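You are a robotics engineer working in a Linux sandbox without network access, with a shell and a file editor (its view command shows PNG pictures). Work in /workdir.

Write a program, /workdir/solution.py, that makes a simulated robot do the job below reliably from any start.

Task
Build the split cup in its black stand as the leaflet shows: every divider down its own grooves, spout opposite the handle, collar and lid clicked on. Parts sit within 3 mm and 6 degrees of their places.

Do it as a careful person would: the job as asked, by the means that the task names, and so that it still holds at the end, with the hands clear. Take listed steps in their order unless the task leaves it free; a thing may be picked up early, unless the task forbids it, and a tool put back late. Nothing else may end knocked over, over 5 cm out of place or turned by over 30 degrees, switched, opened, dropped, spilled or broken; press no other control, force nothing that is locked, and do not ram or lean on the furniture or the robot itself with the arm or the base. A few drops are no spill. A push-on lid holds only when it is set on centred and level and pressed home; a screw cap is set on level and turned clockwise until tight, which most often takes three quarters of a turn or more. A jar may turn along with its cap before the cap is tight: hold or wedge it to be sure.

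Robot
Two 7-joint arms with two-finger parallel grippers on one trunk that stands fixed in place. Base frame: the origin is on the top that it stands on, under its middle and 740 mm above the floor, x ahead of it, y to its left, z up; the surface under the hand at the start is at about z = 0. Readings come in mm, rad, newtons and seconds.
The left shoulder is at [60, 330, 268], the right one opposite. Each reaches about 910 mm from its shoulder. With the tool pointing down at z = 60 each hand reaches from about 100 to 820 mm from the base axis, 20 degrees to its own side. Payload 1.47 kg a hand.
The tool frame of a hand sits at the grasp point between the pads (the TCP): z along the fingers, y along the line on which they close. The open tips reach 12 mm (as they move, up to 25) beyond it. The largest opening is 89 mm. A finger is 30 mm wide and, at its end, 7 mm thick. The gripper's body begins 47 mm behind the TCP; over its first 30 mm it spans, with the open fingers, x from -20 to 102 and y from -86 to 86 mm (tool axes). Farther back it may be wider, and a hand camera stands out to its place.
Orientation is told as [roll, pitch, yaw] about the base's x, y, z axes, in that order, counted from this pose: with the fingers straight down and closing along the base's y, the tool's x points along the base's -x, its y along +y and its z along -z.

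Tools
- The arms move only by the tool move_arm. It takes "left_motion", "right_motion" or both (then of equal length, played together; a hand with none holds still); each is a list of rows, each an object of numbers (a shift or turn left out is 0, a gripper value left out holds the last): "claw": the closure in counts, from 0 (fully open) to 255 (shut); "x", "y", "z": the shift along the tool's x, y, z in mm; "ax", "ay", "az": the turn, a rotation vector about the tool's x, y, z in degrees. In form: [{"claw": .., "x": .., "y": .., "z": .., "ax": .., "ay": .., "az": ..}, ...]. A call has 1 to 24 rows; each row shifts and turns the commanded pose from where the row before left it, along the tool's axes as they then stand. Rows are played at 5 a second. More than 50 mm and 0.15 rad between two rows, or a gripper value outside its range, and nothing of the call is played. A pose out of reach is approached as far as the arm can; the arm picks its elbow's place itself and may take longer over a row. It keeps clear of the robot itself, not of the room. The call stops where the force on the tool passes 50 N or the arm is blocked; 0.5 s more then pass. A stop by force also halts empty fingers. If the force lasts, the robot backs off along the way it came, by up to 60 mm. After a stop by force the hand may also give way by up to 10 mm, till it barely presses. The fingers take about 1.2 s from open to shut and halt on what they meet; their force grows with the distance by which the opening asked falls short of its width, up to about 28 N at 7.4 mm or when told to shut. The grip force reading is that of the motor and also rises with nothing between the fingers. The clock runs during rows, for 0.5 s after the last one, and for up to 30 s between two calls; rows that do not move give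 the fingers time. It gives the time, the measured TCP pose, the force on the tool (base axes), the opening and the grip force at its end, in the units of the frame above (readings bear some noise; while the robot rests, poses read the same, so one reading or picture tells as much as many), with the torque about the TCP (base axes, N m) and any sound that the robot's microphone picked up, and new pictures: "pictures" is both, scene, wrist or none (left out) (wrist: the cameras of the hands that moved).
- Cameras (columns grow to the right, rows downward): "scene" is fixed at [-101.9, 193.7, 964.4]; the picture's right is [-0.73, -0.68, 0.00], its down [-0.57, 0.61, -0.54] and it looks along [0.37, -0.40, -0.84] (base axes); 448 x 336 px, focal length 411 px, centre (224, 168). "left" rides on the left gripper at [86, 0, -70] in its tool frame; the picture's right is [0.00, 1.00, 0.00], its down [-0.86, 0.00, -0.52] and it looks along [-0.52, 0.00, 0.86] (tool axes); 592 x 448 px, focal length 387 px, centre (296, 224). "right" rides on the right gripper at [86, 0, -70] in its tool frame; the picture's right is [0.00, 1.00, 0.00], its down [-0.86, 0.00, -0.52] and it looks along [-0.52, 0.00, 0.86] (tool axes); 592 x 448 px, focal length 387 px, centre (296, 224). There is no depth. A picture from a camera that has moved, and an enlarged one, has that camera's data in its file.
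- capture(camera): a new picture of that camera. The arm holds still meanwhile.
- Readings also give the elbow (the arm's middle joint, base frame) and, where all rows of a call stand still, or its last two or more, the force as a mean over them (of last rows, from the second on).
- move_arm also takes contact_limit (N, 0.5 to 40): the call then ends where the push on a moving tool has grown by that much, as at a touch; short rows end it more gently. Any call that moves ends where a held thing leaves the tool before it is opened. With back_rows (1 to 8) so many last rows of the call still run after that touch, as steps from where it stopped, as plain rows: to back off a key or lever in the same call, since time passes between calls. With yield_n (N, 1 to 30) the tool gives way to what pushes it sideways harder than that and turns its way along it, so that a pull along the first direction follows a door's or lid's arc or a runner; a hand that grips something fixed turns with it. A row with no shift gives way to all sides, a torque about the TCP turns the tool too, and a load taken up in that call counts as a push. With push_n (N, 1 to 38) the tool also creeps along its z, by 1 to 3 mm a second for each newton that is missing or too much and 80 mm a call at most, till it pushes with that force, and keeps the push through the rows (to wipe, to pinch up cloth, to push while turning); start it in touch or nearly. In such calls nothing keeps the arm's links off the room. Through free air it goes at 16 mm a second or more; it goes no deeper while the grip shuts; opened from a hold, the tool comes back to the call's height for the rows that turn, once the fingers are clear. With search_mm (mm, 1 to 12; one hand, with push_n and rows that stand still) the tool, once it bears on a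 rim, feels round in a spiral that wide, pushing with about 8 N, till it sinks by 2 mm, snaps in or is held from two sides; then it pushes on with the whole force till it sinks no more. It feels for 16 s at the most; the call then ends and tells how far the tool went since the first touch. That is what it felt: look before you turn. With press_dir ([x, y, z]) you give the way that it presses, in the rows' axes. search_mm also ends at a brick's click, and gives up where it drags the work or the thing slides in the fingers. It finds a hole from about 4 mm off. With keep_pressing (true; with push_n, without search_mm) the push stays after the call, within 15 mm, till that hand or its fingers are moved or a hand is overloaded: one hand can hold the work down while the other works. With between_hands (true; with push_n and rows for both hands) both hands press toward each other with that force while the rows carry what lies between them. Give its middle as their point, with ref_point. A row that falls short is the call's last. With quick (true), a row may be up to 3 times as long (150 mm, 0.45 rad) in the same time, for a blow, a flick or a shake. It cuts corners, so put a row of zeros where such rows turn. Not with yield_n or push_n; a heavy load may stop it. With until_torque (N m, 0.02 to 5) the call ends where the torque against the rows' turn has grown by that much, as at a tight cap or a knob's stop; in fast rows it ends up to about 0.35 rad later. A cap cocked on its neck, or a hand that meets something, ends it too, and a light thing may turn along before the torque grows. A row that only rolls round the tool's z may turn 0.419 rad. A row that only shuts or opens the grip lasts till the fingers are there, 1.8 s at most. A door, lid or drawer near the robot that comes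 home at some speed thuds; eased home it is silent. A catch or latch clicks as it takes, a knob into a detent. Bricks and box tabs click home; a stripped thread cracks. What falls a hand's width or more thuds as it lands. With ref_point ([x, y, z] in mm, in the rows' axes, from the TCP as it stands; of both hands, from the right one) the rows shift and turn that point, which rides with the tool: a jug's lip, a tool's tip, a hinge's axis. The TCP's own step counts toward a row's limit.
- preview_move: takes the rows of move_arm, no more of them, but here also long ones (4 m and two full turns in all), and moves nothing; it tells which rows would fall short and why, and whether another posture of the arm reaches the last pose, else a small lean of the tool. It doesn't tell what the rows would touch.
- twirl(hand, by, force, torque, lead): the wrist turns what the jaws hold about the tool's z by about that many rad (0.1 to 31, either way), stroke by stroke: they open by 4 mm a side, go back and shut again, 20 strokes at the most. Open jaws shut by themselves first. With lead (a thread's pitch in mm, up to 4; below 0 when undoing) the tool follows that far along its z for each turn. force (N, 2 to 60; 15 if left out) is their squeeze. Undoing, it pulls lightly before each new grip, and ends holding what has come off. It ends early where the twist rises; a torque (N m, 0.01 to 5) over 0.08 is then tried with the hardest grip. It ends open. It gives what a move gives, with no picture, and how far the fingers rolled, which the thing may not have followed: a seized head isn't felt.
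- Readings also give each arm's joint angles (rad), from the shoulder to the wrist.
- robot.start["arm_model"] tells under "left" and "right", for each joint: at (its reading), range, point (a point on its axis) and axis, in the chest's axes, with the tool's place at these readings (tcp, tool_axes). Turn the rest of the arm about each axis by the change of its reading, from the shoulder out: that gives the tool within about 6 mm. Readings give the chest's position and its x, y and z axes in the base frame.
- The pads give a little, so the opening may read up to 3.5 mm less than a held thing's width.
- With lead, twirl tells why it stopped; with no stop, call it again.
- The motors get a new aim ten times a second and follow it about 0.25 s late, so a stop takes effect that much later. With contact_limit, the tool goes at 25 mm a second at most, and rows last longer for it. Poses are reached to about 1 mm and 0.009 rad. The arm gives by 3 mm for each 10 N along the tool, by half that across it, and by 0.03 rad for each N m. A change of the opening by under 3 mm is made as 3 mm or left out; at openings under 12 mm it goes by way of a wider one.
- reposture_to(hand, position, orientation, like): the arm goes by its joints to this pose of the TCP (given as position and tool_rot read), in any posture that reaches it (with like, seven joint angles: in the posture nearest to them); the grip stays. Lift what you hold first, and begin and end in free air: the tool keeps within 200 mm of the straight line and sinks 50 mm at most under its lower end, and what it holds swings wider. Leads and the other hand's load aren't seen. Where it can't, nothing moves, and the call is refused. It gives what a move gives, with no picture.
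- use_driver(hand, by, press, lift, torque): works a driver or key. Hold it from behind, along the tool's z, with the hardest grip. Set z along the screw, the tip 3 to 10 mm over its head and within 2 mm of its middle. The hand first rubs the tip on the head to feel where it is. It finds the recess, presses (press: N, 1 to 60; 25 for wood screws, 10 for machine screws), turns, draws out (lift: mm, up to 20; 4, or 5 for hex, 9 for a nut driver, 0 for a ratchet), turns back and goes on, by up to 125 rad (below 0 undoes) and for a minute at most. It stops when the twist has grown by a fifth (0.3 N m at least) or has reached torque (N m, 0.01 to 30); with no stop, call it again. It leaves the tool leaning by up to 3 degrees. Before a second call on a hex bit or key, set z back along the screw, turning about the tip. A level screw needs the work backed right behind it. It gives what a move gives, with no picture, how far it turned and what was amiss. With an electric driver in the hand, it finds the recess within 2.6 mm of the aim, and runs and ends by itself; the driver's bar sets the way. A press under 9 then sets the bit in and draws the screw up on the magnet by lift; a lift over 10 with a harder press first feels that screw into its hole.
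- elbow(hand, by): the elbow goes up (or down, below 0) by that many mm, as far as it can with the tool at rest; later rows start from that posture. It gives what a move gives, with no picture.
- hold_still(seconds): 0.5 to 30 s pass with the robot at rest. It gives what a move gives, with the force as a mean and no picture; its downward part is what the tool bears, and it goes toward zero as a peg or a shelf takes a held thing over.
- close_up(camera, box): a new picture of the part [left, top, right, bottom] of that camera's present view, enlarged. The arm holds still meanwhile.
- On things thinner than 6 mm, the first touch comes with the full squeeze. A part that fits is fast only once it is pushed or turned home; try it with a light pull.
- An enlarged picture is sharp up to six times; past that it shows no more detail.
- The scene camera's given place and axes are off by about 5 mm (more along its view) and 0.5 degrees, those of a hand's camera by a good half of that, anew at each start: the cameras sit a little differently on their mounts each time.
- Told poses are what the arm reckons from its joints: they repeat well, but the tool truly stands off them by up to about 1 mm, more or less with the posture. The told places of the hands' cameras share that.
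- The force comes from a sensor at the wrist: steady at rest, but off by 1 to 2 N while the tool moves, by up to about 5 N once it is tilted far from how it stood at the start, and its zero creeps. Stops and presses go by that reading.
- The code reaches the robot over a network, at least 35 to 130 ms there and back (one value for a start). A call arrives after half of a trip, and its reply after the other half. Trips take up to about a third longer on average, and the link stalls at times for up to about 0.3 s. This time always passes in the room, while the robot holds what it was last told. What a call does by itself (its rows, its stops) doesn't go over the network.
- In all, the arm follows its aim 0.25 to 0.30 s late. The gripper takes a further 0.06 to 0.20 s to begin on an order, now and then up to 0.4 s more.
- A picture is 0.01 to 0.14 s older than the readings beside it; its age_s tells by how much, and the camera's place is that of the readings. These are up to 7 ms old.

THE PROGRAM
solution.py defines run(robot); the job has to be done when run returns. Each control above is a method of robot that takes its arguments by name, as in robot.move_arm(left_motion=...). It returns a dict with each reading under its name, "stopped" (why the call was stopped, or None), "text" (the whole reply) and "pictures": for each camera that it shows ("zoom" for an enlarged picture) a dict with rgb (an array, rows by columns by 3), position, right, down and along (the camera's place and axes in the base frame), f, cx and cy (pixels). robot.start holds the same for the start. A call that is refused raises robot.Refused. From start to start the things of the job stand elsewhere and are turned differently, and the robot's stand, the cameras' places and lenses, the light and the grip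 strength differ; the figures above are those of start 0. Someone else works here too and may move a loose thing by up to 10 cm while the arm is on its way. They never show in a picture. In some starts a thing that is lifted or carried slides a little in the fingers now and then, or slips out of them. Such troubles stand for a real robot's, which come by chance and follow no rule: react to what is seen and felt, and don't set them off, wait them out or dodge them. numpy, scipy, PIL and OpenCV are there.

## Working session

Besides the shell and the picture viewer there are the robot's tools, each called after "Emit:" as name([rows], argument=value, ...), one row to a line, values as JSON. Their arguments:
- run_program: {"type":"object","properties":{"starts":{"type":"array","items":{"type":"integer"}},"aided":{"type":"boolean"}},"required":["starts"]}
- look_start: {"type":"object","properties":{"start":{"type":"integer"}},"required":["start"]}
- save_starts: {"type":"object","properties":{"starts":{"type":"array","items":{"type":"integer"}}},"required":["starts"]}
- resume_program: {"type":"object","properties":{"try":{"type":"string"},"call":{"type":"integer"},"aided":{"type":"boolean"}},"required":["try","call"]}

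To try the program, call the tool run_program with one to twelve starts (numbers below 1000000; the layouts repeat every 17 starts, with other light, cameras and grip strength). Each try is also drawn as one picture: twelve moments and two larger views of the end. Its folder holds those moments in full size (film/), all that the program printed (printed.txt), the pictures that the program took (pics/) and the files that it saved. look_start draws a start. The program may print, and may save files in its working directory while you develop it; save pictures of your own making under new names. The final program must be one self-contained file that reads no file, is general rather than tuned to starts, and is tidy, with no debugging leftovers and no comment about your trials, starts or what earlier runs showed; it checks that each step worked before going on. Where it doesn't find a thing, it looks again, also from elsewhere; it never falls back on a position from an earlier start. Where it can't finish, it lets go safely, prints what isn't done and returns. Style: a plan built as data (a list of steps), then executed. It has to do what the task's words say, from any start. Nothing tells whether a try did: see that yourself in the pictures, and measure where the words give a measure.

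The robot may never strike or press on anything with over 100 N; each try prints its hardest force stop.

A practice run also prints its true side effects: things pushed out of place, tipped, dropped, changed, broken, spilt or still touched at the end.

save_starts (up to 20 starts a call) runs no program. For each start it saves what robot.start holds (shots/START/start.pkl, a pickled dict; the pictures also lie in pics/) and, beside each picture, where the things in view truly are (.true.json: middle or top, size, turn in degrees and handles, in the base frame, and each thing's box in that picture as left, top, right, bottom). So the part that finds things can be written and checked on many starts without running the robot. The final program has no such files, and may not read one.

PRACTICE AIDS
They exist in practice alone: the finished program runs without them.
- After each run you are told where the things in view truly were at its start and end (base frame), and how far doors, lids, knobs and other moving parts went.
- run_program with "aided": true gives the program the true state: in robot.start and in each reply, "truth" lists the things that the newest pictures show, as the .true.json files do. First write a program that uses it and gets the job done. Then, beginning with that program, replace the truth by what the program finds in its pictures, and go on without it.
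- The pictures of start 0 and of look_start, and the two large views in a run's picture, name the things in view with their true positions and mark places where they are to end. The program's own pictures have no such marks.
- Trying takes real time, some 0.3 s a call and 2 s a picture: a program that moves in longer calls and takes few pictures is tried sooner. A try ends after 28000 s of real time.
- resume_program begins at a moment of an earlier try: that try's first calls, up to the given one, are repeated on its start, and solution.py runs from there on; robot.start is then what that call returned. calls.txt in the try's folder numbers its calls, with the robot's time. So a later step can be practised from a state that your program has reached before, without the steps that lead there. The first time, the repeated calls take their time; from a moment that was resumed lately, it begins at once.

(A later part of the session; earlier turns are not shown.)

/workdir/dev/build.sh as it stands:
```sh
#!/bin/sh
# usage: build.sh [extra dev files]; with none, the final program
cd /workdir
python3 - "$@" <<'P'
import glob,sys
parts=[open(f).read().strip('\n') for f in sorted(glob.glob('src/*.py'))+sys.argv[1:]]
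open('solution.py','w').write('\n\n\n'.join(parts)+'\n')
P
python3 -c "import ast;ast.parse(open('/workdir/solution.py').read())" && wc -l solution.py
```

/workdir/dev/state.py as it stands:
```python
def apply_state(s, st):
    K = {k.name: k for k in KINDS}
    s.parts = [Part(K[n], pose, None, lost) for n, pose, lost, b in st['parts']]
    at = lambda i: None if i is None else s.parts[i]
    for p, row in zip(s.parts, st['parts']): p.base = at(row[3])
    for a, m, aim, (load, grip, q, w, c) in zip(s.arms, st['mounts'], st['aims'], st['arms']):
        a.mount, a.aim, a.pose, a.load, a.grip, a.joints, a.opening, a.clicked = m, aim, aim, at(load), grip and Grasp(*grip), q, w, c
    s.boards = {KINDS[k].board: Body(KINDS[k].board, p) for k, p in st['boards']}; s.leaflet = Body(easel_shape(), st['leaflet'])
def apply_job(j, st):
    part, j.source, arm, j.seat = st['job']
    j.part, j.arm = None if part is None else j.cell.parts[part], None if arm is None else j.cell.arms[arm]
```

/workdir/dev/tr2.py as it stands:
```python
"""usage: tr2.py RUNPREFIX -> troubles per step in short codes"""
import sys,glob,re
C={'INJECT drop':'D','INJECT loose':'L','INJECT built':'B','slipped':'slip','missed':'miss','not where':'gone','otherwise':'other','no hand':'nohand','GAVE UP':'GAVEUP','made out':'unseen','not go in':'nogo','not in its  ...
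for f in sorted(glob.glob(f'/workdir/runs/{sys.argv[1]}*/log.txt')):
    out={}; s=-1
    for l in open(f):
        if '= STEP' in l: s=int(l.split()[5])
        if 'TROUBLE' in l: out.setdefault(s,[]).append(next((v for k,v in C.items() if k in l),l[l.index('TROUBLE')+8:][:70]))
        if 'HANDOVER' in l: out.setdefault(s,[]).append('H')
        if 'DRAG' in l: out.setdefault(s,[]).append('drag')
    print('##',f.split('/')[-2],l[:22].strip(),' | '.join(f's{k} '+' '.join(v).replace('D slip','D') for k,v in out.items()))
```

Emit:
resume_program(try="023_start149", call=250, aided=true)

```text
start 149: the program ran to its end; ended at 610 s after 86 calls; force stops 0; side effects: none; picture: runs/027_start149/film.png
truly, at the start (base frame, mm): cup stand middle [344.0, -161.0, 11.0], turned -38.0 degrees; split cup middle [392.0, -378.0, 46.0], turned -6.0 degrees; cup divider middle [434.0, 159.0, 47.0], turned -91.0 degrees; cup divider middle [252.0, 34.0, 47.0], turned -91.0 degrees; cup divider middle [254.0, 162.0, 47.0], turned -91.0 degrees; cup divider middle [432.0, 31.0, 47.0], turned -91.0 degrees; cup divider middle [342.0, 32.0, 47.0], turned -91.0 degrees; cup divider middle [344.0, 160.0, 47.0], turned -91.0 degrees; cup handle middle [291.0, -330.0, 25.0], turned 162.0 degrees; spout collar middle [225.0, -555.0, 24.0], turned -97.0 degrees; cup lid middle [383.0, -675.0, 23.0], turned -116.0 degrees; parts board middle [342.0, 96.0, 14.0], turned -91.0 degrees; parts board middle [325.0, -530.0, 11.0], turned -91.0 degrees; split cup leaflet middle [614.0, -253.0, 133.0], turned -86.0 degrees
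truly, at the end (base frame, mm): cup stand middle [344.0, -161.0, 11.0], turned -38.0 degrees; split cup middle [348.0, -163.0, 52.0], turned 0.0 degrees; cup divider middle [459.0, -113.0, 2.0], turned -175.0 degrees; cup divider middle [252.0, 34.0, 47.0], turned -91.0 degrees; cup divider middle [344.0, -181.0, 54.0], turned 0.0 degrees; cup divider middle [432.0, 31.0, 47.0], turned -91.0 degrees; cup divider middle [342.0, 32.0, 47.0], turned -91.0 degrees; cup divider middle [345.0, -193.0, 54.0], turned 0.0 degrees; cup handle middle [291.0, -330.0, 25.0], turned 162.0 degrees; spout comb middle [217.0, -438.0, 26.0], turned -1.0 degrees; spout collar middle [225.0, -555.0, 24.0], turned -97.0 degrees; cup lid middle [383.0, -675.0, 23.0], turned -116.0 degrees; split cup leaflet middle [614.0, -253.0, 133.0], turned -86.0 degrees; parts board middle [342.0, 96.0, 14.0], turned -91.0 degrees; parts board middle [325.0, -530.0, 11.0], turned -91.0 degrees
        ^^^^^^^^^^^^^^^^^^^^^^^^^^^^^
RuntimeError: dev cap
```

```bash
cd /workdir && python3 dev/tr2.py 027; grep -h "DRAG\|truth" runs/027*/log.txt | cut -c1-120; echo "MAX_TRIES=5" > /tmp/l.py; python3 dev/resume.py 023_start149 10_1 /tmp/l.py
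```

```text
## 027_start149  s3 nohand nohand nohand nohand drag nohand miss
[260 469s 11r]    truth (452, -91, 2, -175, 90) (252, 34, 47, -91, 1)
[267 479s 20r]    truth (452, -91, 2, -175, 90) (252, 34, 47, -91, 1)
[279 503s 36r]    truth (452, -91, 2, -175, 90) (252, 34, 47, -91, 1)
[289 520s 48r]    truth (452, -91, 2, -175, 90) (252, 34, 47, -91, 1)
[304 551s 68r] DRAG left [ 482.8 -105.8   29.8] yaw -60.0 z[ 0.21 -0.37 -0.91] [  5.21 -29.54   0.  ]
[312 569s 79r]    truth (458, -120, 2, -175, 90) (252, 34, 47, -91, 1)
[336 610s 104r]    truth (459, -113, 2, -175, 90) (252, 34, 47, -91, 1)
2055 solution.py
023_start149 call 651
```

Emit:
resume_program(try="023_start149", call=651, aided=true)

```text
start 149: the program ran to its end; ended at 1283 s after 109 calls; force stops 0; side effects: none; picture: runs/028_start149/film.png
truly, at the start (base frame, mm): cup stand middle [344.0, -161.0, 11.0], turned -38.0 degrees; split cup middle [392.0, -378.0, 46.0], turned -6.0 degrees; cup divider middle [434.0, 159.0, 47.0], turned -91.0 degrees; cup divider middle [252.0, 34.0, 47.0], turned -91.0 degrees; cup divider middle [254.0, 162.0, 47.0], turned -91.0 degrees; cup divider middle [432.0, 31.0, 47.0], turned -91.0 degrees; cup divider middle [342.0, 32.0, 47.0], turned -91.0 degrees; cup divider middle [344.0, 160.0, 47.0], turned -91.0 degrees; cup handle middle [291.0, -330.0, 25.0], turned 162.0 degrees; spout collar middle [225.0, -555.0, 24.0], turned -97.0 degrees; cup lid middle [383.0, -675.0, 23.0], turned -116.0 degrees; parts board middle [342.0, 96.0, 14.0], turned -91.0 degrees; parts board middle [325.0, -530.0, 11.0], turned -91.0 degrees; split cup leaflet middle [614.0, -253.0, 133.0], turned -86.0 degrees
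truly, at the end (base frame, mm): cup stand middle [344.0, -161.0, 11.0], turned -38.0 degrees; split cup middle [349.0, -163.0, 52.0], turned -1.0 degrees; cup divider middle [452.0, -91.0, 2.0], turned -175.0 degrees; cup divider middle [344.0, -143.0, 54.0], turned -1.0 degrees; cup divider middle [345.0, -130.0, 54.0], turned -1.0 degrees; cup handle middle [418.0, -163.0, 55.0], turned -1.0 degrees; spout comb middle [272.0, -161.0, 112.0], turned 179.0 degrees; spout collar middle [327.0, -162.0, 100.0], turned -1.0 degrees; cup lid middle [345.0, -162.0, 124.0], turned 90.0 degrees; parts board middle [325.0, -530.0, 11.0], turned -91.0 degrees
```

```bash
cd /workdir && python3 dev/tr2.py 028; grep -h "DRAG\|truth" runs/028*/log.txt | cut -c1-120
```

```text
## 028_start149 [760 1283s 646r] END s10 drag nohand drag nohand H
[661 1084s 476r] DRAG left [ 408.9 -299.    53.6] yaw 180.0 z[ 0.  0. -1.] [-28.19  10.26   0.  ]
[672 1115s 496r]    truth (441, -318, 16, 149, 180)
[685 1143s 525r] DRAG right [ 409.6 -302.1   54.1] yaw -150.0 z[ 0.  0. -1.] [-28.19  10.26   0.  ]
[693 1164s 539r]    truth (445, -321, 19, 150, 151)
```

```bash
cd /workdir && ls && wc -l src/*.py && cat dev/build.sh && ls runs | tail -8
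```

```text
dev
pics
runs
shots
solution.py
src
start0
   82 src/a_geom.py
  131 src/b_shape.py
  192 src/c_parts.py
  159 src/d_fit.py
  277 src/e_find.py
   79 src/f_grasp.py
  221 src/g_arm.py
  165 src/h_cell.py
  122 src/i_scout.py
  159 src/j_handle.py
  309 src/k_build.py
 1896 total
#!/bin/sh
# usage: build.sh [extra dev files]; with none, the final program
cd /workdir
python3 - "$@" <<'P'
import glob,sys
parts=[open(f).read().strip('\n') for f in sorted(glob.glob('src/*.py'))+sys.argv[1:]]
open('solution.py','w').write('\n\n\n'.join(parts)+'\n')
P
python3 -c "import ast;ast.parse(open('/workdir/solution.py').read())" && wc -l solution.py
023_start142
023_start146
023_start149
024_start142
025_start134
026_start149
027_start149
028_start149
```

```bash
cd /workdir && cat src/a_geom.py src/b_shape.py src/c_parts.py
```

```text
"""Builds the split cup in its stand with two arms, guided by the hand cameras and the wrist forces.

Lengths are in mm, angles in degrees unless a name says otherwise, poses are 4 x 4 matrices in the base frame.
"""
import contextlib
import copy
import itertools
import math
from collections import Counter
from dataclasses import dataclass, field, replace
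from functools import cached_property, lru_cache

import cv2
import numpy as np
from numpy.linalg import inv as inverse
from scipy.spatial.distance import cdist
from scipy.spatial.transform import Rotation

X, Y, Z = np.eye(3)


# ---------------------------------------------------------------- poses

def frame(rotation=np.eye(3), place=(0, 0, 0)):
    pose = np.eye(4)
    pose[:3, :3], pose[:3, 3] = rotation, place
    return pose


def shift(x=0.0, y=0.0, z=0.0):
    return frame(place=(x, y, z))


def turn(axis, degrees):
    return frame(cv2.Rodrigues(np.asarray(axis, float) * math.radians(degrees))[0])


def carry(pose, points):
    return np.asarray(points, float) @ pose[:3, :3].T + pose[:3, 3]


def offset(step):
    """The pose made of a shift and a rotation vector."""
    return frame(cv2.Rodrigues(np.radians(step[3:]))[0], step[:3])


def difference(start, end):
    """Shift and rotation vector that lead from start to end, in the axes of start."""
    step = inverse(start) @ end
    return np.r_[step[:3, 3], Rotation.from_matrix(step[:3, :3]).as_rotvec(degrees=True)]


def norm(vectors):
    return np.linalg.norm(vectors, axis=-1)


def unit(vectors):
    vectors = np.asarray(vectors, float)
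    return vectors / (norm(vectors)[..., None] + 1e-12)


def dot(a, b):
    return np.sum(a * b, axis=-1)


def spoke(degrees):
    return turn(Z, degrees)[:3, 0]


def heading(vector):
    return math.degrees(math.atan2(vector[1], vector[0]))


def angle_between(a, b):
    return math.degrees(math.acos(np.clip(unit(a) @ unit(b), -1, 1)))


def lean(a, b):
    """The shortest turn that takes direction a to direction b."""
    return turn(unit(np.cross(a, b)), angle_between(a, b))


# ---------------------------------------------------------------- shapes

class Shape:
    """A rigid thing as sampled edges, to be found in pictures, and as solids, which hide what lies behind."""

    def __init__(self, spacing=2.5):
        self.spacing = spacing
        self.edges = np.zeros((0, 13))      # place, direction, normals of both faces, rounding
        self.barrels = np.zeros((0, 2))     # radius and height of points on round walls
        self.blocks = np.zeros((0, 10, 4))   # convex solids as planes
        self.tubes = []

    def add_edges(self, places, *rest):
        columns = [places] + [np.broadcast_to(r, (len(places), np.shape(r)[-1])) for r in rest]
        self.edges = np.vstack([self.edges, np.hstack(columns)])

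    def shares(self, length):
        count = int(length / self.spacing + 1.013)
        return (np.arange(count)[:, None] + 0.5) / count

    def line(self, a, b, face, other, rounding):
        inward = (face + other) / (1 + face @ other) * rounding
        along = unit(b - a)
        a, b = a + along * rounding, b - along * rounding
        self.add_edges(a + self.shares(norm(b - a)) * (b - a) - inward, along, face, other, [rounding])

    def prism(self, axis, span, corners, rounding=0.0):
        """A convex outline, given in the two other axes in their order, drawn out along one axis."""
        way = np.eye(3)[axis]
        flat = np.insert(np.array(corners, float), axis, 0, axis=1)
        following = np.roll(flat, -1, axis=0)
        sides = unit(np.cross(following - flat, way))
        sides *= np.sign(dot(sides, flat - flat.mean(axis=0)))[:, None]
        low, high = sorted(span)
        for a, b, side, before in zip(flat, following, sides, np.roll(sides, 1, axis=0)):
            self.line(a + way * low, b + way * low, side, -way, rounding)
            self.line(a + way * high, b + way * high, side, way, rounding)
            self.line(a + way * low, a + way * high, side, before, rounding)
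        planes = np.vstack([np.c_[sides, dot(sides, flat)], np.r_[way, high], np.r_[-way, -low]])
        planes[:, 3] -= 0.3 * rounding
        self.blocks = np.vstack([self.blocks, np.resize(planes, (1, 10, 4))])
        return self

    def box(self, xs, ys, zs, rounding=0.0):
        return self.prism(2, zs, [(xs[0], ys[0]), (xs[1], ys[0]), (xs[1], ys[1]), (xs[0], ys[1])], rounding)

    def lathe(self, profile, reach=180.0):
        """Circles at the corners of a (radius, height) path that has the material on its left."""
        profile = np.array(profile, float)
        faces = unit(np.diff(profile, axis=0))[:, ::-1] * [1, -1]
        for (radius, height), face, other in zip(profile[1:], faces, faces[1:]):
            angles = np.radians(reach) * (2 * self.shares(2 * math.radians(reach) * radius) - 1)
            out = np.cos(angles) * X + np.sin(angles) * Y
            self.add_edges(out * radius + Z * height, np.cross(Z, out),
                           out * face[0] + Z * face[1], out * other[0] + Z * other[1], [0.0])
        return self

    def tube(self, inner, outer, low, high):
        self.tubes.append((inner, outer, low, high))
        heights = low + self.shares(high - low) * (high - low)
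        self.barrels = np.vstack([self.barrels, np.c_[np.full(len(heights), outer), heights]])
        return self

    def join(self, other, pose):
        """Takes in another shape; if that has round walls, they must share this one's axis."""
        rotation, place = pose[:3, :3], pose[:3, 3]
        places, *ways, rounding = np.split(other.edges, [3, 6, 9, 12], axis=1)
        self.add_edges(carry(pose, places), *(way @ rotation.T for way in ways), rounding)
        normals = other.blocks[..., :3] @ rotation.T
        self.blocks = np.vstack([self.blocks, np.dstack([normals, other.blocks[..., 3] + normals @ place])])
        for inner, outer, low, high in other.tubes:
            self.tube(inner, outer, low + place[2], high + place[2])

    @cached_property
    def skin(self):
        """Points a few mm apart on all edges and rims."""
        around = np.array([spoke(angle) for angle in range(0, 360, 8)])
        rims = [around * outer + Z * height for _, outer, *heights in self.tubes for height in heights]
        points = np.vstack([self.edges[:, :3] + self.edges[:, 3:6] * self.edges[:, 12:], *rims])
        return points[np.unique(np.floor(points / 5), axis=0, return_index=True)[1]]

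    def gaps(self, points):
        """How far at least each point is from the solids; negative inside."""
        heights = self.blocks[..., :3] @ points.T - self.blocks[..., 3:]
        gaps = heights.max(axis=1).min(axis=0, initial=np.inf)
        radius, height = norm(points[:, :2]), points[:, 2]
        for inner, outer, low, high in self.tubes:
            gaps = np.minimum(gaps, np.max([inner - radius, radius - outer, low - height, height - high], axis=0))
        return gaps

    def outline(self, eye):
        """Points, directions and outward normals of the edges that face the eye, and which are contours."""
        place, along, face, other = np.split(self.edges[:, :12], 4, axis=1)
        rounding = self.edges[:, 12]
        sight = unit(eye - place)
        first, second = dot(face, sight), dot(other, sight)
        contour = first * second < 0
        crease = (np.minimum(first, second) > 0.12) & (rounding < 0.8)
        outward = unit(face + other)
        across = unit(np.cross(along, sight))
        outward[contour] = (across * np.sign(dot(across, outward))[:, None])[contour]
        found = [np.c_[place + outward * rounding[:, None], along, outward, contour][contour | crease]]
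        radius, height = self.barrels[self.barrels[:, 0] < 0.95 * norm(eye[:2])].T
        for side in (-1, 1):
            angles = math.atan2(eye[1], eye[0]) + side * np.arccos(radius / norm(eye[:2]))
            out = np.c_[np.cos(angles), np.sin(angles), 0 * angles]
            found.append(np.c_[out[:, :2] * radius[:, None], height, 0 * out + Z, out, np.ones(len(out))])
        found = np.vstack(found)
        return found[:, :3], found[:, 3:6], found[:, 6:9], found[:, 9] > 0

    def hides(self, points, eye):
        """Which of the points have this shape between them and the eye."""
        rays = eye - points
        hidden = np.zeros(len(points), bool)
        with np.errstate(divide='ignore', invalid='ignore'):
            for planes in self.blocks:
                rate = planes[:, :3] @ rays.T + 1e-12
                meet = (planes[:, 3:] - planes[:, :3] @ points.T) / rate
                enter = np.where(rate < 0, meet, 0).max(axis=0, initial=0)
                hidden |= enter < np.where(rate > 0, meet, 1).min(axis=0, initial=1)
            a, b = dot(rays[:, :2], rays[:, :2]) + 1e-12, dot(points[:, :2], rays[:, :2])
            c = dot(points[:, :2], points[:, :2])
            for inner, outer, low, high in self.tubes:
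                levels = (np.array([[low], [high]]) - points[:, 2]) / (rays[:, 2] + 1e-12)
                wide, narrow = (np.sqrt(b * b - a * (c - r * r)) for r in (outer, inner))
                enter = np.maximum(np.maximum(levels.min(axis=0), (-b - wide) / a), 0)
                leave = np.minimum(np.minimum(levels.max(axis=0), (-b + wide) / a), 1)
                hidden |= (enter < leave) & ~((enter >= (-b - narrow) / a) & (leave <= (-b + narrow) / a))
        return hidden


# ---------------------------------------------------------------- the parts
# A part's origin is under its middle and its axes are those of the built cup: x points to the handle.

SIDES = (-1, 1)
BOARD = 9
GROOVE_PITCH = 12.5
RIB_TIPS = (39.75, 35.7, 26.7)
LEAFLET_SLOPE = unit([0.5, 0, 0.866])


def stand_shape():
    profile = [(68, 0), (70, 2), (70, 10), (68, 12), (56, 12), (56, 22), (51.75, 22), (49.5, 12), (0, 12)]
    return Shape(4).lathe(profile).tube(0, 70, 2, 10).tube(51.75, 56, 12, 22)


def cup_shape(ribs=True):
    shape = Shape(2.5 if ribs else 4)
    shape.lathe([(48, 0), (49, 1), (49, 79), (48, 80), (46, 80), (46, 4), (0, 4)])
    shape.tube(46, 49, 0, 79).tube(0, 49, 0, 4)
    for (k, tip), side, end, face in itertools.product(enumerate(RIB_TIPS), SIDES, SIDES, SIDES):
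        groove = side * (k + 0.5) * GROOVE_PITCH
        wall = math.sqrt(46.3 ** 2 - (abs(groove + 3 * face) - 1.25) ** 2)
        if ribs:
            section = [(1.75, 4), (4.25, 4), (4.25, 79), (3.35, 79), (1.75, 75)]
            shape.prism(0, (end * tip, end * wall), [(groove + face * y, z) for y, z in section])
        else:
            corner = np.array([end * tip, groove + 4.25 * face, 79])
            shape.line(corner, corner + X * end * (wall - tip), Z, Y * face, 0)
            shape.line(corner, corner - Z * 75, -X * end, Y * face, 0)
    shape.box((47, 50.1), (-10.5, 10.5), (15, 64))
    for side in SIDES:
        shape.box((50.1, 57.1), (side * 7.5, side * 10.5), (15, 64), 0.4)
        shape.box((54.1, 57.1), (side * 3.5, side * 7.5), (15, 64), 0.4)
    return shape.prism(1, (-52, -47.5), [(-7.5, 60), (7.5, 60), (7.5, 74.2), (4.1, 78.7), (-4.1, 78.7), (-7.5, 74.2)])


def divider_shape(half):
    corners = [(2 - half, 0), (half - 2, 0), (half, 3), (half, 75), (-half, 75), (-half, 3)]
    return Shape(2).prism(1, (-1.55, 1.55), corners)


def handle_shape():
    shape = Shape(2).box((-23, -20.15), (-7, 7), (0, 50), 0.4).box((-20.15, -14), (-3, 3), (0, 50), 0.4)
    for xs, zs in (((-15.6, 23.15), (0, 7)), ((-15.6, 23.15), (41, 50)), ((13.1, 23.15), (0, 50))):
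        shape.box(xs, (-7, 7), zs, 3.2)
    return shape


def collar_shape():
    shape = Shape().lathe([(50, 0), (52.35, 0), (52.35, 1)]).lathe([(47, 10), (45, 10), (45, 7)])
    shape.lathe([(52.35, 0), (52.35, 27.9), (51.4, 29), (47, 29), (47, 0)], reach=158)
    shape.tube(47, 52.35, 0, 27.9).tube(45, 52.35, 7, 10).box((-88, -49), (-19, 19), (7, 9.5), 0.4)
    for side in SIDES:
        shape.box((-88, -47), (side * 16.05, side * 18.95), (9.5, 28.95), 0.4)
        for xs in ((-77.6, -75.1), (-71.1, -68.6)):
            shape.box(xs, (side * 12.5, side * 16.5), (9, 27), 0.4)
    return shape


def comb_shape():
    shape = Shape(1.5).box((-1.5, 1.5), (-15.4, 15.4), (11, 34), 0.4)
    for y in np.linspace(-15.4, 12.2, 6):
        shape.box((-1.5, 1.5), (y, y + 3.2), (0, 12), 0.4)
    return shape


def lid_shape():
    shape = Shape(3).lathe([(0, 0), (45.7, 0), (46.7, 1.5), (46.7, 6), (52.4, 6), (52.4, 9.4), (0, 9.4)])
    shape.lathe([(8, 22.5), (10.8, 22.5), (10.8, 31.9), (0, 31.9)])
    return shape.tube(0, 46.7, 1.5, 6).tube(0, 52.4, 6, 9.4).tube(0, 10.8, 22.5, 31.9)


def leaflet_shape():
    """The lowest row of panels; the origin is under the middle of the sheet's foot, x points to its back."""
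    shape = Shape(8)
    up, front = LEAFLET_SLOPE, np.cross(LEAFLET_SLOPE, Y)
    for y in (-210, -203, -68, 68, 203, 210):
        shape.line(Y * y, Y * y + up * 110, front, -front + 0.1 * Y, 0)
    for height in (0, 8, 94):
        shape.line(up * height - Y * 210, up * height + Y * 210, front, -front + 0.1 * up, 0)
    return shape


def tip_reach(opening):
    """How far the fingertips stand beyond the TCP; they swing on 55 mm links."""
    return math.sqrt(55 ** 2 - (opening / 2 - 9) ** 2) - 30.5


def finger_shape(opening):
    shape = Shape(1.5)
    layers = ((0.15, 1.3, 14.7, -0.2, 2.7), (1.3, 6.15, 17.3, -0.8, 3.3), (6.15, 13.3, 9, -8, 5.5))
    for side, (inner, outer, half, end, corner) in itertools.product(SIDES, layers):
        end += tip_reach(opening)
        rim = [(half, end - 48), (half, end - 0.83 * corner),
               (half - 0.29 * corner, end - 0.29 * corner), (half - 0.83 * corner, end)]
        shape.prism(1, side * (opening / 2 + np.array([inner, outer])), rim + [(-x, z) for x, z in rim[::-1]])
    shape.edges = shape.edges[shape.edges[:, 2] > tip_reach(opening) - 38]
    return shape


@lru_cache
def hand_shape(opening, camera=True):
    """Fingers, links, housing and camera in the tool frame."""
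    shape, tip, half = Shape(8), tip_reach(opening), opening / 2
    fingers = finger_shape(opening)
    shape.edges, shape.blocks = fingers.edges, fingers.blocks
    for side in SIDES:
        links = [(half, tip - 42), (half + 18, tip - 42), (46 + 0.9 * half, -47), (46 + 0.9 * half, -80), (0, -80)]
        shape.prism(0, (-17, 17), [(side * y, z) for y, z in links])
    shape.prism(1, (-52, 52), [(-20, -47), (20, -47), (38, -100), (38, -150), (-38, -150), (-38, -100)])
    if camera:
        shape.prism(1, (-24, 24), [(60, -68), (92, -47), (104, -47), (118, -80), (70, -150), (30, -150)])
    return shape


class Board(Shape):
    """A wooden board with holders, between whose cheeks plates stand."""

    def __init__(self, size, places, yaw):
        super().__init__(6)
        self.holder = Shape(6).box((-size[0] / 2, size[0] / 2), (-size[1] / 2, size[1] / 2), (0, size[2]))
        self.seats = [shift(x, y, BOARD) @ turn(Z, yaw) for x, y in places]
        self.box((-140, 140), (-130, 130), (0, BOARD))
        for seat in self.seats:
            self.join(self.holder, seat)


def easel_shape():
    return Shape(12).prism(1, (-215, 215), [(-5, 0), (148, 270), (200, 270), (200, 0)])


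def room_shape():
    """The table's top, and the window behind it with its sill."""
    shape, across = Shape(5000), (-2000, 2000)
    return shape.box(across, across, (-500, 0)).box((740, 2000), across, (0, 2000)).box((680, 800), across, (100, 150))


@dataclass(eq=False)
class Kind:
    """What the program knows about one sort of part."""
    name: str
    colour: str
    shape: Shape
    rests: list                                     # the turns in which it usually lies
    period: float                                   # it looks the same after this turn about z; 0 if round
    lookalikes: list = field(default_factory=list)  # poses in which it looks nearly the same
    falls: list = field(default_factory=list)       # further turns in which it may lie after a fall
    twins: list = field(default_factory=list)       # poses with the same outline, to be told apart after a fall
    count: int = 1
    sketch: Shape = None                            # a lighter shape for searching
    board: Board = None                             # what holds it upright at first

    def __post_init__(self):
        self.sketch = self.sketch or self.shape
        points = self.shape.edges[:, :3]
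        self.middle = (points.min(axis=0) + points.max(axis=0)) / 2
        self.radius = norm(points - self.middle).max()
        self.stowed = copy.copy(self.shape)
        if self.board:
            self.stowed.blocks = np.vstack([self.shape.blocks, self.board.holder.blocks])

    def slack(self, level, height, tilt, yaw):
        return level, level, height, tilt, tilt, yaw if self.period else 0.01

    def in_holder(self, pose):
        return self.board is not None and pose[2, 2] > 0.95 and pose[2, 3] < 25


def on_its_head(height):
    return shift(z=height) @ UPSIDE_DOWN


UPRIGHT = [np.eye(4)]
HALF_TURN, ON_SIDE, UPSIDE_DOWN = turn(Z, 180), turn(X, 90), turn(X, 180)
DIVIDER_BOARD = Board((48, 18, 19), itertools.product((-90, 0, 90), (-64, 64)), 90)
STAND = Kind('stand', 'black', stand_shape(), UPRIGHT, 0)
CUP = Kind('cup', 'white', cup_shape(), UPRIGHT, 360, [turn(Z, yaw) for yaw in (-7, 7, -16, 16, 180)],
           falls=[ON_SIDE, UPSIDE_DOWN], sketch=cup_shape(False),
           twins=[end @ turn(Z, yaw) for end in (*UPRIGHT, on_its_head(80)) for yaw in range(0, 360, 6)])
PINK, YELLOW, ORANGE = DIVIDERS = [
    Kind(f'{colour} divider', colour, divider_shape(half), UPRIGHT + [ON_SIDE], 180, count=2,
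         lookalikes=[on_its_head(75)], board=DIVIDER_BOARD)
    for colour, half in (('pink', 44.55), ('yellow', 40.55), ('orange', 31.55))]
HANDLE = Kind('handle', 'black', handle_shape(), UPRIGHT + [ON_SIDE], 360, [on_its_head(50)], falls=[turn(Y, 90)])
COLLAR = Kind('collar', 'teal', collar_shape(), UPRIGHT, 360, falls=[ON_SIDE, UPSIDE_DOWN], twins=[on_its_head(29)])
COMB = Kind('comb', 'purple', comb_shape(), UPRIGHT + [turn(Y, 90)], 180, [on_its_head(34)],
            board=Board((18, 34, 13), [(-110, 90)], 0))
LID = Kind('lid', 'white', lid_shape(), UPRIGHT, 0, falls=[turn(X, 152), UPSIDE_DOWN])
LEAFLET = Kind('leaflet', 'white', leaflet_shape(), UPRIGHT, 360)
KINDS = [STAND, CUP, *DIVIDERS, COLLAR, LID, COMB, HANDLE]
```

```bash
cd /workdir && cat src/d_fit.py src/e_find.py
```

```text
# ---------------------------------------------------------------- fitting shapes to pictures

FIXED = (0.01, 0.01, 0.01, 0.002, 0.002, 0.002)


@dataclass(eq=False)
class Body:
    """A shape at a pose. Slack tells how far a fit may move it, along and about its own axes."""
    shape: Shape
    pose: np.ndarray
    slack: tuple = (5, 5, 5, 5, 5, 5)
    score: float = 0.0
    evidence: float = 0.0
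    scores: list = field(default_factory=list)


def told_pose(picture):
    axes = np.array([picture['right'], picture['down'], picture['along']], float).T
    return frame(Rotation.from_matrix(axes).as_matrix(), picture['position'])


class View:
    """A picture with its camera; blockers are the bodies that may stand in the way."""

    def __init__(self, picture, pose, blockers=(), slack=FIXED):
        self.pose = pose
        self.focal = float(picture['f'])
        self.centre = np.array([picture['cx'], picture['cy']], float) - 0.5
        self.rgb = np.asarray(picture['rgb'], np.float32)
        self.size = np.array(self.rgb.shape[1::-1])
        self.blockers, self.slack = list(blockers), slack

    @property
    def eye(self):
        return self.pose[:3, 3]

    def project(self, points):
        local = carry(inverse(self.pose), points)
        return local[..., :2] / np.maximum(local[..., 2:], 1) * self.focal + self.centre

    def shows(self, points, margin=3):
        pixels = self.project(points)
        return np.all((pixels > margin) & (pixels < self.size - 1 - margin), axis=-1)

    def on_plane(self, pixels, point, normal=Z):
        """Where the lines of sight through the pixels meet a plane; far off, if they don't."""
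        flat = (np.asarray(pixels, float) - self.centre) / self.focal
        rays = flat @ self.pose[:3, :2].T + self.pose[:3, 2]
        return self.eye + rays / np.maximum(rays @ normal / ((point - self.eye) @ normal), 1e-5)[..., None]

    def hidden(self, points, bodies=()):
        hidden = np.zeros(len(points), bool)
        for body in (*bodies, *self.blockers):
            back = inverse(body.pose)
            hidden[~hidden] = body.shape.hides(carry(back, points[~hidden]), carry(back, self.eye))
        return hidden


def sample(image, pixels):
    grid = np.asarray(pixels, np.float32).reshape(-1, 2)
    padded = np.resize(grid, (len(grid) // 1024 + 1, 1024, 2))
    values = cv2.remap(image, padded, None, cv2.INTER_LINEAR, borderMode=cv2.BORDER_REPLICATE)
    return values.reshape(-1, *image.shape[2:])[:len(grid)].reshape(*np.shape(pixels)[:-1], *image.shape[2:])


class Trace:
    """The picture's edges that lie within some reach of a body's visible edges."""
    STEPS = 14

    def __init__(self, body, view, bodies, reach):
        self.body, self.view = body, view
        points, along, outward, contour = body.shape.outline(carry(inverse(body.pose), view.eye))
        lifted, along = carry(body.pose, points + 0.2 * outward), along @ body.pose[:3, :3].T
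        sideways = np.cross(along, unit(lifted - view.eye))
        seen = view.shows(lifted)
        seen[seen] = ~view.hidden(lifted[seen], bodies)
        for side in (-reach, reach):    # so near to something in front, that thing's outline would be found instead
            near = (lifted + side * unit(sideways))[seen]
            seen[seen] = ~view.hidden(near, [other for other in bodies if other is not body])
        self.points, self.weight = points[seen], (np.where(contour, 1, 0.4) * norm(sideways))[seen]
        if not seen.any():
            return
        world, along = carry(body.pose, self.points), along[seen]
        self.pixels = view.project(world)
        self.inside = view.project(carry(body.pose, self.points - 0.9 * outward[seen]))
        tangent = unit(view.project(world + 0.1 * along) - self.pixels)
        self.normal = tangent[:, ::-1] * [1, -1]
        self.scale = view.focal / np.median((world - view.eye) @ view.pose[:3, 2])
        step = max(0.5, reach * self.scale / (self.STEPS - 2))
        blur = max(0.6, 0.6 * step)
        across = np.arange(-self.STEPS, self.STEPS + 1) * step
        beside = np.linspace(-1, 1, 5) * max(1.5, 0.3 * body.shape.spacing * self.scale)
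        grid = (self.pixels[:, None, None] + self.normal[:, None, None] * across[:, None, None]
                + tangent[:, None, None] * beside[:, None])
        patch = sample(cv2.GaussianBlur(view.rgb, (0, 0), blur), grid)
        slopes = (patch[:, 2:] - patch[:, :-2]) * (blur + 0.6) / step
        slope = np.maximum(norm(slopes.mean(axis=2)) - 0.7 * norm(slopes.std(axis=2)), 0)
        before, middle, after = slope[:, :-2], slope[:, 1:-1], slope[:, 2:]
        peak = np.where((middle > before) & (middle >= after) & (middle > 6), middle, 0)
        exact = across[2:-2] + step * 0.5 * (after - before) / np.maximum(2 * middle - before - after, 1e-6)
        best = np.argsort(-peak, axis=1)[:, :4]
        self.offsets = np.take_along_axis(np.where(peak > 0, exact, 0), best, axis=1)
        strength = np.take_along_axis(peak, best, axis=1)
        self.strength = strength / (strength + 15) * np.sqrt(strength / (strength[:, :1] + 1e-6))

    def match(self, tolerance):
        """For each point, the way in pixels to the likeliest edge and the trust in it."""
        moved = dot(self.view.project(carry(self.body.pose, self.points)) - self.pixels, self.normal)
        gaps = self.offsets - moved[:, None]
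        trust = self.strength * np.exp(-0.5 * (gaps / max(tolerance * self.scale, 0.7)) ** 2)
        best = np.arange(len(gaps)), trust.argmax(axis=1)
        return gaps[best], trust[best]

    def score(self):
        """The share of the visible edges that the picture confirms."""
        if len(self.points) < 6:
            return 0.0
        gaps, trust = self.match(0.3)
        confirmed = (trust > 0.05) & (np.abs(gaps) < max(0.35 * self.scale, 0.9))
        return float(np.average(confirmed, weights=self.weight))

    def rates(self):
        """How the points move across their edges as the body, and as the camera, is shifted and turned."""
        to_camera = inverse(self.view.pose) @ self.body.pose
        local = carry(to_camera, self.points)
        rate = np.c_[self.normal, -dot(self.normal, local[:, :2]) / local[:, 2]] * self.view.focal / local[:, 2:]
        own = rate @ to_camera[:3, :3]
        return np.c_[own, np.radians(np.cross(self.points, own))], -np.c_[rate, np.radians(np.cross(local, rate))]


def fit(bodies, views, reaches=(4, 2, 1, 0.6)):
    """Moves the bodies and the cameras, each within its slack, until their edges lie on those in the pictures."""
    things = [*bodies, *views]
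    priors = [thing.pose for thing in things]
    stiffness = np.concatenate([thing.slack for thing in things]) ** -2.0
    for reach in reaches:
        traces = [Trace(body, view, bodies, reach) for body in bodies for view in views]
        for tolerance in reach * np.array([0.6, 0.5, 0.4, 0.3, 0.3]):
            matrix = np.diag(stiffness)
            pull = stiffness * np.concatenate([difference(t.pose, p) for t, p in zip(things, priors)])
            for trace in (t for t in traces if len(t.points)):
                gaps, trust = trace.match(tolerance)
                noise = math.hypot(1.0, (0.2 + 0.4 * reach) * trace.scale)
                weight = trust * trace.weight / noise ** 2
                rates = np.hstack(trace.rates())
                slots = np.concatenate([6 * things.index(t) + np.arange(6) for t in (trace.body, trace.view)])
                matrix[np.ix_(slots, slots)] += rates.T @ (rates * weight[:, None])
                pull[slots] += rates.T @ (weight * gaps)
            for thing, step in zip(things, np.linalg.solve(matrix, pull).reshape(-1, 6)):
                thing.pose = thing.pose @ offset(step)
    for body in bodies:
        own = [trace for trace in traces if trace.body is body]
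        body.scores = [trace.score() for trace in own]
        lengths = [trace.weight.sum() * body.shape.spacing + 1e-6 for trace in own]
        body.score = float(np.average(body.scores, weights=lengths))
        body.evidence = (body.score - 0.55) * sum(lengths)
    return traces


# ---------------------------------------------------------------- finding things in a picture

SURE = 0.62     # the score from which a fit counts as the part
BEYOND_DOUBT = 0.85
ON_CUP = shift(z=88)
HUES = {'pink': (335, 24, 0.33), 'orange': (18, 13, 0.5), 'yellow': (63, 17, 0.45),
        'teal': (184, 20, 0.42), 'purple': (272, 26, 0.33)}


def colour_mask(rgb, colour):
    hue, saturation, value = cv2.split(cv2.cvtColor(cv2.GaussianBlur(rgb, (0, 0), 0.7), cv2.COLOR_RGB2HSV))
    usual = np.percentile(value, 65)
    if colour == 'black':
        return (value < 0.68 * usual) & (saturation * value < 0.2 * usual)
    if colour == 'white':
        return (value > 0.45 * usual) & (saturation < 0.3)
    if colour == 'any':
        return value >= 0
    middle, spread, least = HUES[colour]
    return (np.abs((hue - middle + 180) % 360 - 180) < spread) & (saturation > least) & (saturation * value > 18)


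def on_table(place):
    return 20 < place[0] < 720 and abs(place[1]) < 900


class Matcher:
    """Slides outlines over a reduced picture and rates how well edges of the same direction lie under them."""
    BINS, BORDER = 12, 64

    def __init__(self, view, colour, factor=1.0):
        self.view, self.factor = view, factor
        rgb = cv2.resize(view.rgb, None, fx=factor, fy=factor, interpolation=cv2.INTER_AREA)
        self.mask = colour_mask(rgb, colour).astype(np.uint8)
        smooth = cv2.GaussianBlur(rgb, (0, 0), 0.7)
        du, dv = (cv2.Sobel(smooth, cv2.CV_32F, k, 1 - k) / 8 for k in (1, 0))
        uu, uv, vv = dot(du, du), dot(du, dv), dot(dv, dv)
        strength = np.sqrt(uu + vv) + 1e-3
        strength = strength ** 2 / (strength ** 2 + 16) * cv2.dilate(self.mask, np.ones((5, 5), np.uint8))
        maps = []
        for angle in np.arange(self.BINS) * math.pi / self.BINS:
            c, s = math.cos(angle), math.sin(angle)
            response = strength * ((c * c * uu + 2 * c * s * uv + s * s * vv) / (uu + vv + 1e-3)) ** 4
            maps.append(np.pad(cv2.GaussianBlur(response, (0, 0), 0.7), self.BORDER, constant_values=0.2))
        self.maps = np.array(maps, np.float32)

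    def slide(self, shape, pose, middle, reach, normal=Z):
        """The best rating within reach mm of a pose, the outline's length, and the pose moved there in a plane."""
        view = self.view
        eye = carry(inverse(pose), view.eye)
        points, along, outward, contour = shape.outline(eye)
        seen = np.flatnonzero(~shape.hides(points + 0.2 * outward, eye))
        weight = (np.where(contour, 1, 0.3) * norm(np.cross(along, unit(points - eye))))[seen]
        length = weight.sum()
        seen = seen[np.searchsorted(np.cumsum(weight), (np.arange(120) + 0.5) * length / 120)]
        pixels = view.project(carry(pose, points[seen]))
        tangent = view.project(carry(pose, points[seen] + 0.1 * along[seen])) - pixels
        bins = np.rint(np.arctan2(tangent[:, 0], -tangent[:, 1]) * self.BINS / math.pi).astype(int) % self.BINS
        centre = carry(pose, middle)
        half = min(int(reach * self.factor * view.focal / ((centre - view.eye) @ view.pose[:3, 2])) + 1, 31)
        windows = np.lib.stride_tricks.sliding_window_view(self.maps, (2 * half + 1,) * 2, axis=(1, 2))
        corners = np.rint((pixels + 0.5) * self.factor - 0.5).astype(int) + self.BORDER - half
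        corners = np.clip(corners, 0, np.array(windows.shape[2:0:-1]) - 1)
        ratings = windows[bins, corners[:, 1], corners[:, 0]].mean(axis=0)
        row, column = np.unravel_index(ratings.argmax(), ratings.shape)
        pixel = view.project(centre) + np.array([column - half, row - half]) / self.factor
        return ratings.max(), length * shape.spacing, shift(*(view.on_plane(pixel, centre, normal) - centre)) @ pose

    def blobs(self, height, radius):
        """Places where the colour stands out from its surroundings in a patch of about this radius, clearest first."""
        view, mask = self.view, self.mask.astype(np.float32)
        spread = 0.5 * radius * view.focal * self.factor / view.eye[2]
        contrast = cv2.GaussianBlur(mask, (0, 0), spread) - cv2.GaussianBlur(mask, (0, 0), 2 * spread)
        highest = cv2.dilate(contrast, np.ones((2 * int(spread) + 1,) * 2, np.uint8))
        peaks = (contrast == highest) & (contrast > 0.005)
        pixels = np.argwhere(peaks)[np.argsort(-contrast[peaks]), ::-1]
        return view.on_plane((pixels + 0.5) / self.factor - 0.5, Z * height)


def reduced_matcher(view, kind, place, grain):
    """A matcher whose pixels are grain mm wide at a place."""
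    return Matcher(view, kind.colour, min(1.0, norm(place - view.eye) / view.focal / grain))


def merit(match):
    """Sorts a matcher's results; of two with the same rating, the longer outline comes first."""
    rating, length, _ = match
    return (0.3 - rating) * length ** 0.25


def resting_poses(kind, rests, step, tipped):
    """Poses in which a part may lie with its middle over the origin: level, or tipped by a board's edge."""
    tips = [np.eye(4)] + [turn(spoke(way), 8) for way in range(0, 360, 60) if tipped]
    poses = []
    for rest, tip in itertools.product(rests, tips):
        upright = abs(rest[2, 2]) > 0.999
        for yaw in range(0, max(kind.period, 1), step) if upright else range(0, 360, min(step, 15)):
            pose = tip @ turn(Z, yaw) @ frame(rest[:3, :3]) @ shift(*-kind.middle)
            lowest = np.min(carry(pose, kind.sketch.edges[:, :3])[:, 2] - kind.sketch.edges[:, 12])
            poses.append(shift(z=rest[2, 3] + BOARD / 2 - min(lowest, pose[2, 3])) @ pose)
    return poses


def rate_poses(matcher, kind, poses, place, reach):
    """Poses about a place as (rating, pose), the likeliest first."""
    pixel = matcher.view.project(place)
    rated = []
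    for pose in poses:
        x, y, _ = matcher.view.on_plane(pixel, carry(pose, kind.middle))
        shape = kind.stowed if kind.in_holder(pose) else kind.sketch
        rated.append(matcher.slide(shape, shift(x, y) @ pose, kind.middle, reach))
    return [(rating, pose) for rating, _, pose in sorted(rated, key=merit)]


def sightings(view, kind, rests):
    """Poses in which a wide picture may show a part of this kind, as (rating, pose), the likeliest first."""
    matcher = Matcher(view, kind.colour)
    if kind.colour not in HUES and kind.radius > 50:
        pixels = np.stack(np.meshgrid(*(np.arange(25, size, 54) for size in view.size)), axis=-1).reshape(-1, 2)
        seeds, most, step, reach = view.on_plane(pixels, kind.middle), None, 45, 45
    else:
        seeds, most, step, reach = matcher.blobs(kind.middle[2], kind.radius), 15, 8, 0.6 * kind.radius
    poses = resting_poses(kind, rests, step, False)
    seeds = [seed for seed in seeds[~view.hidden(seeds)] if on_table(seed)][:most]
    best = sorted((rate_poses(matcher, kind, poses, seed, reach)[0] for seed in seeds), key=lambda item: -item[0])
    found = []
    for rating, pose in best:
        if all(norm(carry(pose - other, kind.middle)) > 30 for _, other in found):
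            found.append((rating, pose))
    return found


def colour_share(kind, trace):
    if len(trace.points) < 6:
        return 0.0
    mask = colour_mask(trace.view.rgb, kind.colour).astype(np.float32)
    return float(np.average(sample(mask, trace.inside), weights=trace.weight))


def refine(kind, pose, views, reaches=(4, 2.5, 1.5, 0.8, 0.6)):
    """Fits a loose part from a guess; a wrong colour lowers the score."""
    body = Body(kind.stowed if kind.in_holder(pose) else kind.shape, pose, kind.slack(6, 4, 4, 8))
    traces = fit([body], [copy.copy(view) for view in views], reaches)
    doubt = min(1.0, max(colour_share(kind, trace) for trace in traces) / 0.4)
    body.score, body.evidence = body.score * doubt, min(body.evidence, body.evidence * doubt)
    return body


def better(body, rival):
    """Of two fits the first, unless the pictures confirm the second clearly better."""
    return rival if rival.evidence > body.evidence + 5 else body


def best_of(kind, body, guesses, views):
    """The best of a fit and those from the likeliest guesses."""
    rough = sorted((refine(kind, pose, views, (2,)) for pose in guesses), key=lambda fitted: -fitted.evidence)
    for fitted in rough[:4]:
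        body = better(body, refine(kind, fitted.pose, views, (2, 1, 0.6)))
    return body


def best_fit(kind, body, guesses, views):
    return body if body.score > BEYOND_DOUBT else best_of(kind, body, guesses, views)


def polish(kind, body, views):
    """Fits again from poses that look much the same, and from nearby ones if the fit leaves a doubt."""
    if body.pose[2, 2] < 0.9 and body.score > 0.5:
        body = best_of(kind, body, [body.pose @ twin for twin in kind.twins], views)
    nudges = np.random.default_rng(0).normal(size=(3, 6)) * 2
    nearby = [shift(*kind.middle) @ offset(nudge) @ shift(*-kind.middle) for nudge in (*nudges, *-nudges)]
    for other in kind.lookalikes + (nearby + kind.lookalikes if 0.3 < body.score < BEYOND_DOUBT else []):
        body = better(body, refine(kind, body.pose @ other, views, (2, 1, 0.6)))
    return body


def slid_poses(kind, pose, normal, views):
    """The likeliest poses into which a part may have slid and swung between pads that face along a normal."""
    middle = carry(pose, kind.middle)
    view = max(views, key=lambda view: abs(unit(middle - view.eye) @ normal))
    matcher = reduced_matcher(view, kind, middle, 1.0)
    swung = (shift(*middle) @ turn(normal, swing) @ shift(*-middle) @ pose for swing in range(-88, 89, 4))
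    rated = sorted((matcher.slide(kind.sketch, pose, kind.middle, 30, normal) for pose in swung), key=merit)
    for _, _, pose in rated[:10]:
        yield pose


def joint_fit(things, views, as_thought):
    """Fits a part, its base and the cameras. If the things are taken to be as thought, the cameras move first."""
    views = [copy.copy(view) for view in views]
    slacks = things[0].kind.slack(2, 2, 2, 2), things[1].kind.slack(3, 2, 0.5, 3)
    bodies = [Body(thing.kind.shape, thing.pose, FIXED if as_thought else slack) for thing, slack in zip(things, slacks)]
    fit(bodies, views, (4, 3, 2, 1))
    for body, slack in zip(bodies, slacks):
        body.slack = slack
    fit(bodies, views, (1, 1, 0.6))
    return bodies, views


def fit_pair(part, base, views, guesses):
    """Fits a part and its base together; the guesses are tried where the part isn't as thought."""
    fits = [joint_fit((part, base), views, as_thought) for as_thought in (True, False)]
    (held, taker), views[:] = max(fits, key=lambda fitted: sum(body.evidence for body in fitted[0]))
    steady = [copy.copy(view) for view in views]
    for view in steady:
        view.blockers, view.slack = [*view.blockers, taker], FIXED
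    held = best_fit(part.kind, refine(part.kind, held.pose, steady, (1, 0.6)), guesses, steady)
    score, held.slack = held.score, part.kind.slack(2, 2, 2, 2)
    fit([held, taker], views, (1, 0.6))
    held.score = score
    return held, taker


def likeliest(view, kind, place, poses, grain, count):
    """The best fit from so many unlike poses that rate highest in the picture reduced to grain mm a pixel."""
    starts = []
    for _, pose in rate_poses(reduced_matcher(view, kind, place, grain), kind, poses, place, 20):
        if len(starts) < count and all(norm(difference(pose, other)) > 10 for other in starts):
            starts.append(pose)
    rise = (view.eye - place) / (view.eye - place)[2] * BOARD / 2
    fits = [refine(kind, shift(*side * rise) @ pose, [view], (4 * grain, 2.5 * grain, 1.5 * grain, 1, 0.6))
            for pose in starts for side in SIDES]
    return polish(kind, max(fits, key=lambda body: body.evidence), [view])


def recognise(view, kind, place, fallen):
    """The best fit of a part about a place in an enlarged picture. One that has fallen may lie any way up."""
    level = ON_CUP if fallen and place[2] > ON_CUP[2, 3] else np.eye(4)
    grain = 0.5 + 0.01 * kind.radius
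    ways = [resting_poses(kind, level @ rests, 6, fallen or kind in (CUP, COLLAR, LID))
            for rests in [kind.rests] + [[rest] for rest in kind.falls if fallen]]
    body = max((likeliest(view, kind, place, poses, grain, 3) for poses in ways), key=lambda fitted: fitted.evidence)
    if fallen and body.score < 0.8:
        ups = [spoke(137.5 * k) * math.sqrt(1 - z * z) + Z * z for k, z in enumerate(np.linspace(-0.999, 0.999, 160))]
        poses = resting_poses(kind, [level @ lean(up, Z) for up in ups], 12, False)
        body = max(body, likeliest(view, kind, place, poses, 2 * grain, 12), key=lambda fitted: fitted.evidence)
    return body


def find_leaflet(views):
    """The leaflet's pose, or None; it faces the robot."""
    best_rating, best = 0.36, None
    for view in views:
        matcher = Matcher(view, 'white')
        for x, y, yaw in itertools.product(range(440, 660, 50), range(-600, 601, 50), range(-12, 13, 2)):
            if view.shows([x, y, 0], -100):
                rating, _, pose = matcher.slide(LEAFLET.shape, shift(x, y) @ turn(Z, yaw), 0 * Z, 26)
                if rating > best_rating:
                    best_rating, best = rating, pose
    return best


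def find_board(board, standing, views):
    """The board in one of whose holders a plate is standing, or None."""
    level = shift(*standing[:2, 3], BOARD) @ turn(Z, heading(standing[:3, 0]))
    poses = [level @ turn(Z, yaw) @ inverse(seat) for seat in board.seats for yaw in (0, 180)]
    ratings = np.zeros(len(poses))
    for matcher in (Matcher(view, 'any', 0.5) for view in views if view.shows(level[:3, 3])):
        ratings = np.maximum(ratings, [matcher.slide(board, pose, 0 * Z, 10)[0] for pose in poses])
    return Body(board, poses[ratings.argmax()]) if ratings.max() > 0.45 else None


def camera_mount(pictures, guess, opening):
    """Where a hand's camera sits in the tool frame, told by the open fingers in its pictures."""
    fingers = finger_shape(opening)
    blend = dict(pictures[0], rgb=np.mean([picture['rgb'] for picture in pictures], axis=0))
    view = View(blend, guess)
    starts = [Body(fingers, guess @ shift(x, y) @ inverse(guess), (4, 4, 4, 0.2, 0.2, 0.2))
              for x, y in itertools.product((-5, 0, 5), repeat=2)]
    for body in starts:
        fit([body], [view], (4, 3, 2, 1, 0.6))
    best = max(starts, key=lambda body: body.score)
    best.slack = (4, 4, 4, 0.3, 0.3, 0.3)
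    fit([best], [View(picture, guess) for picture in pictures], (0.8, 0.5))
    return inverse(best.pose) @ guess, best.score
```

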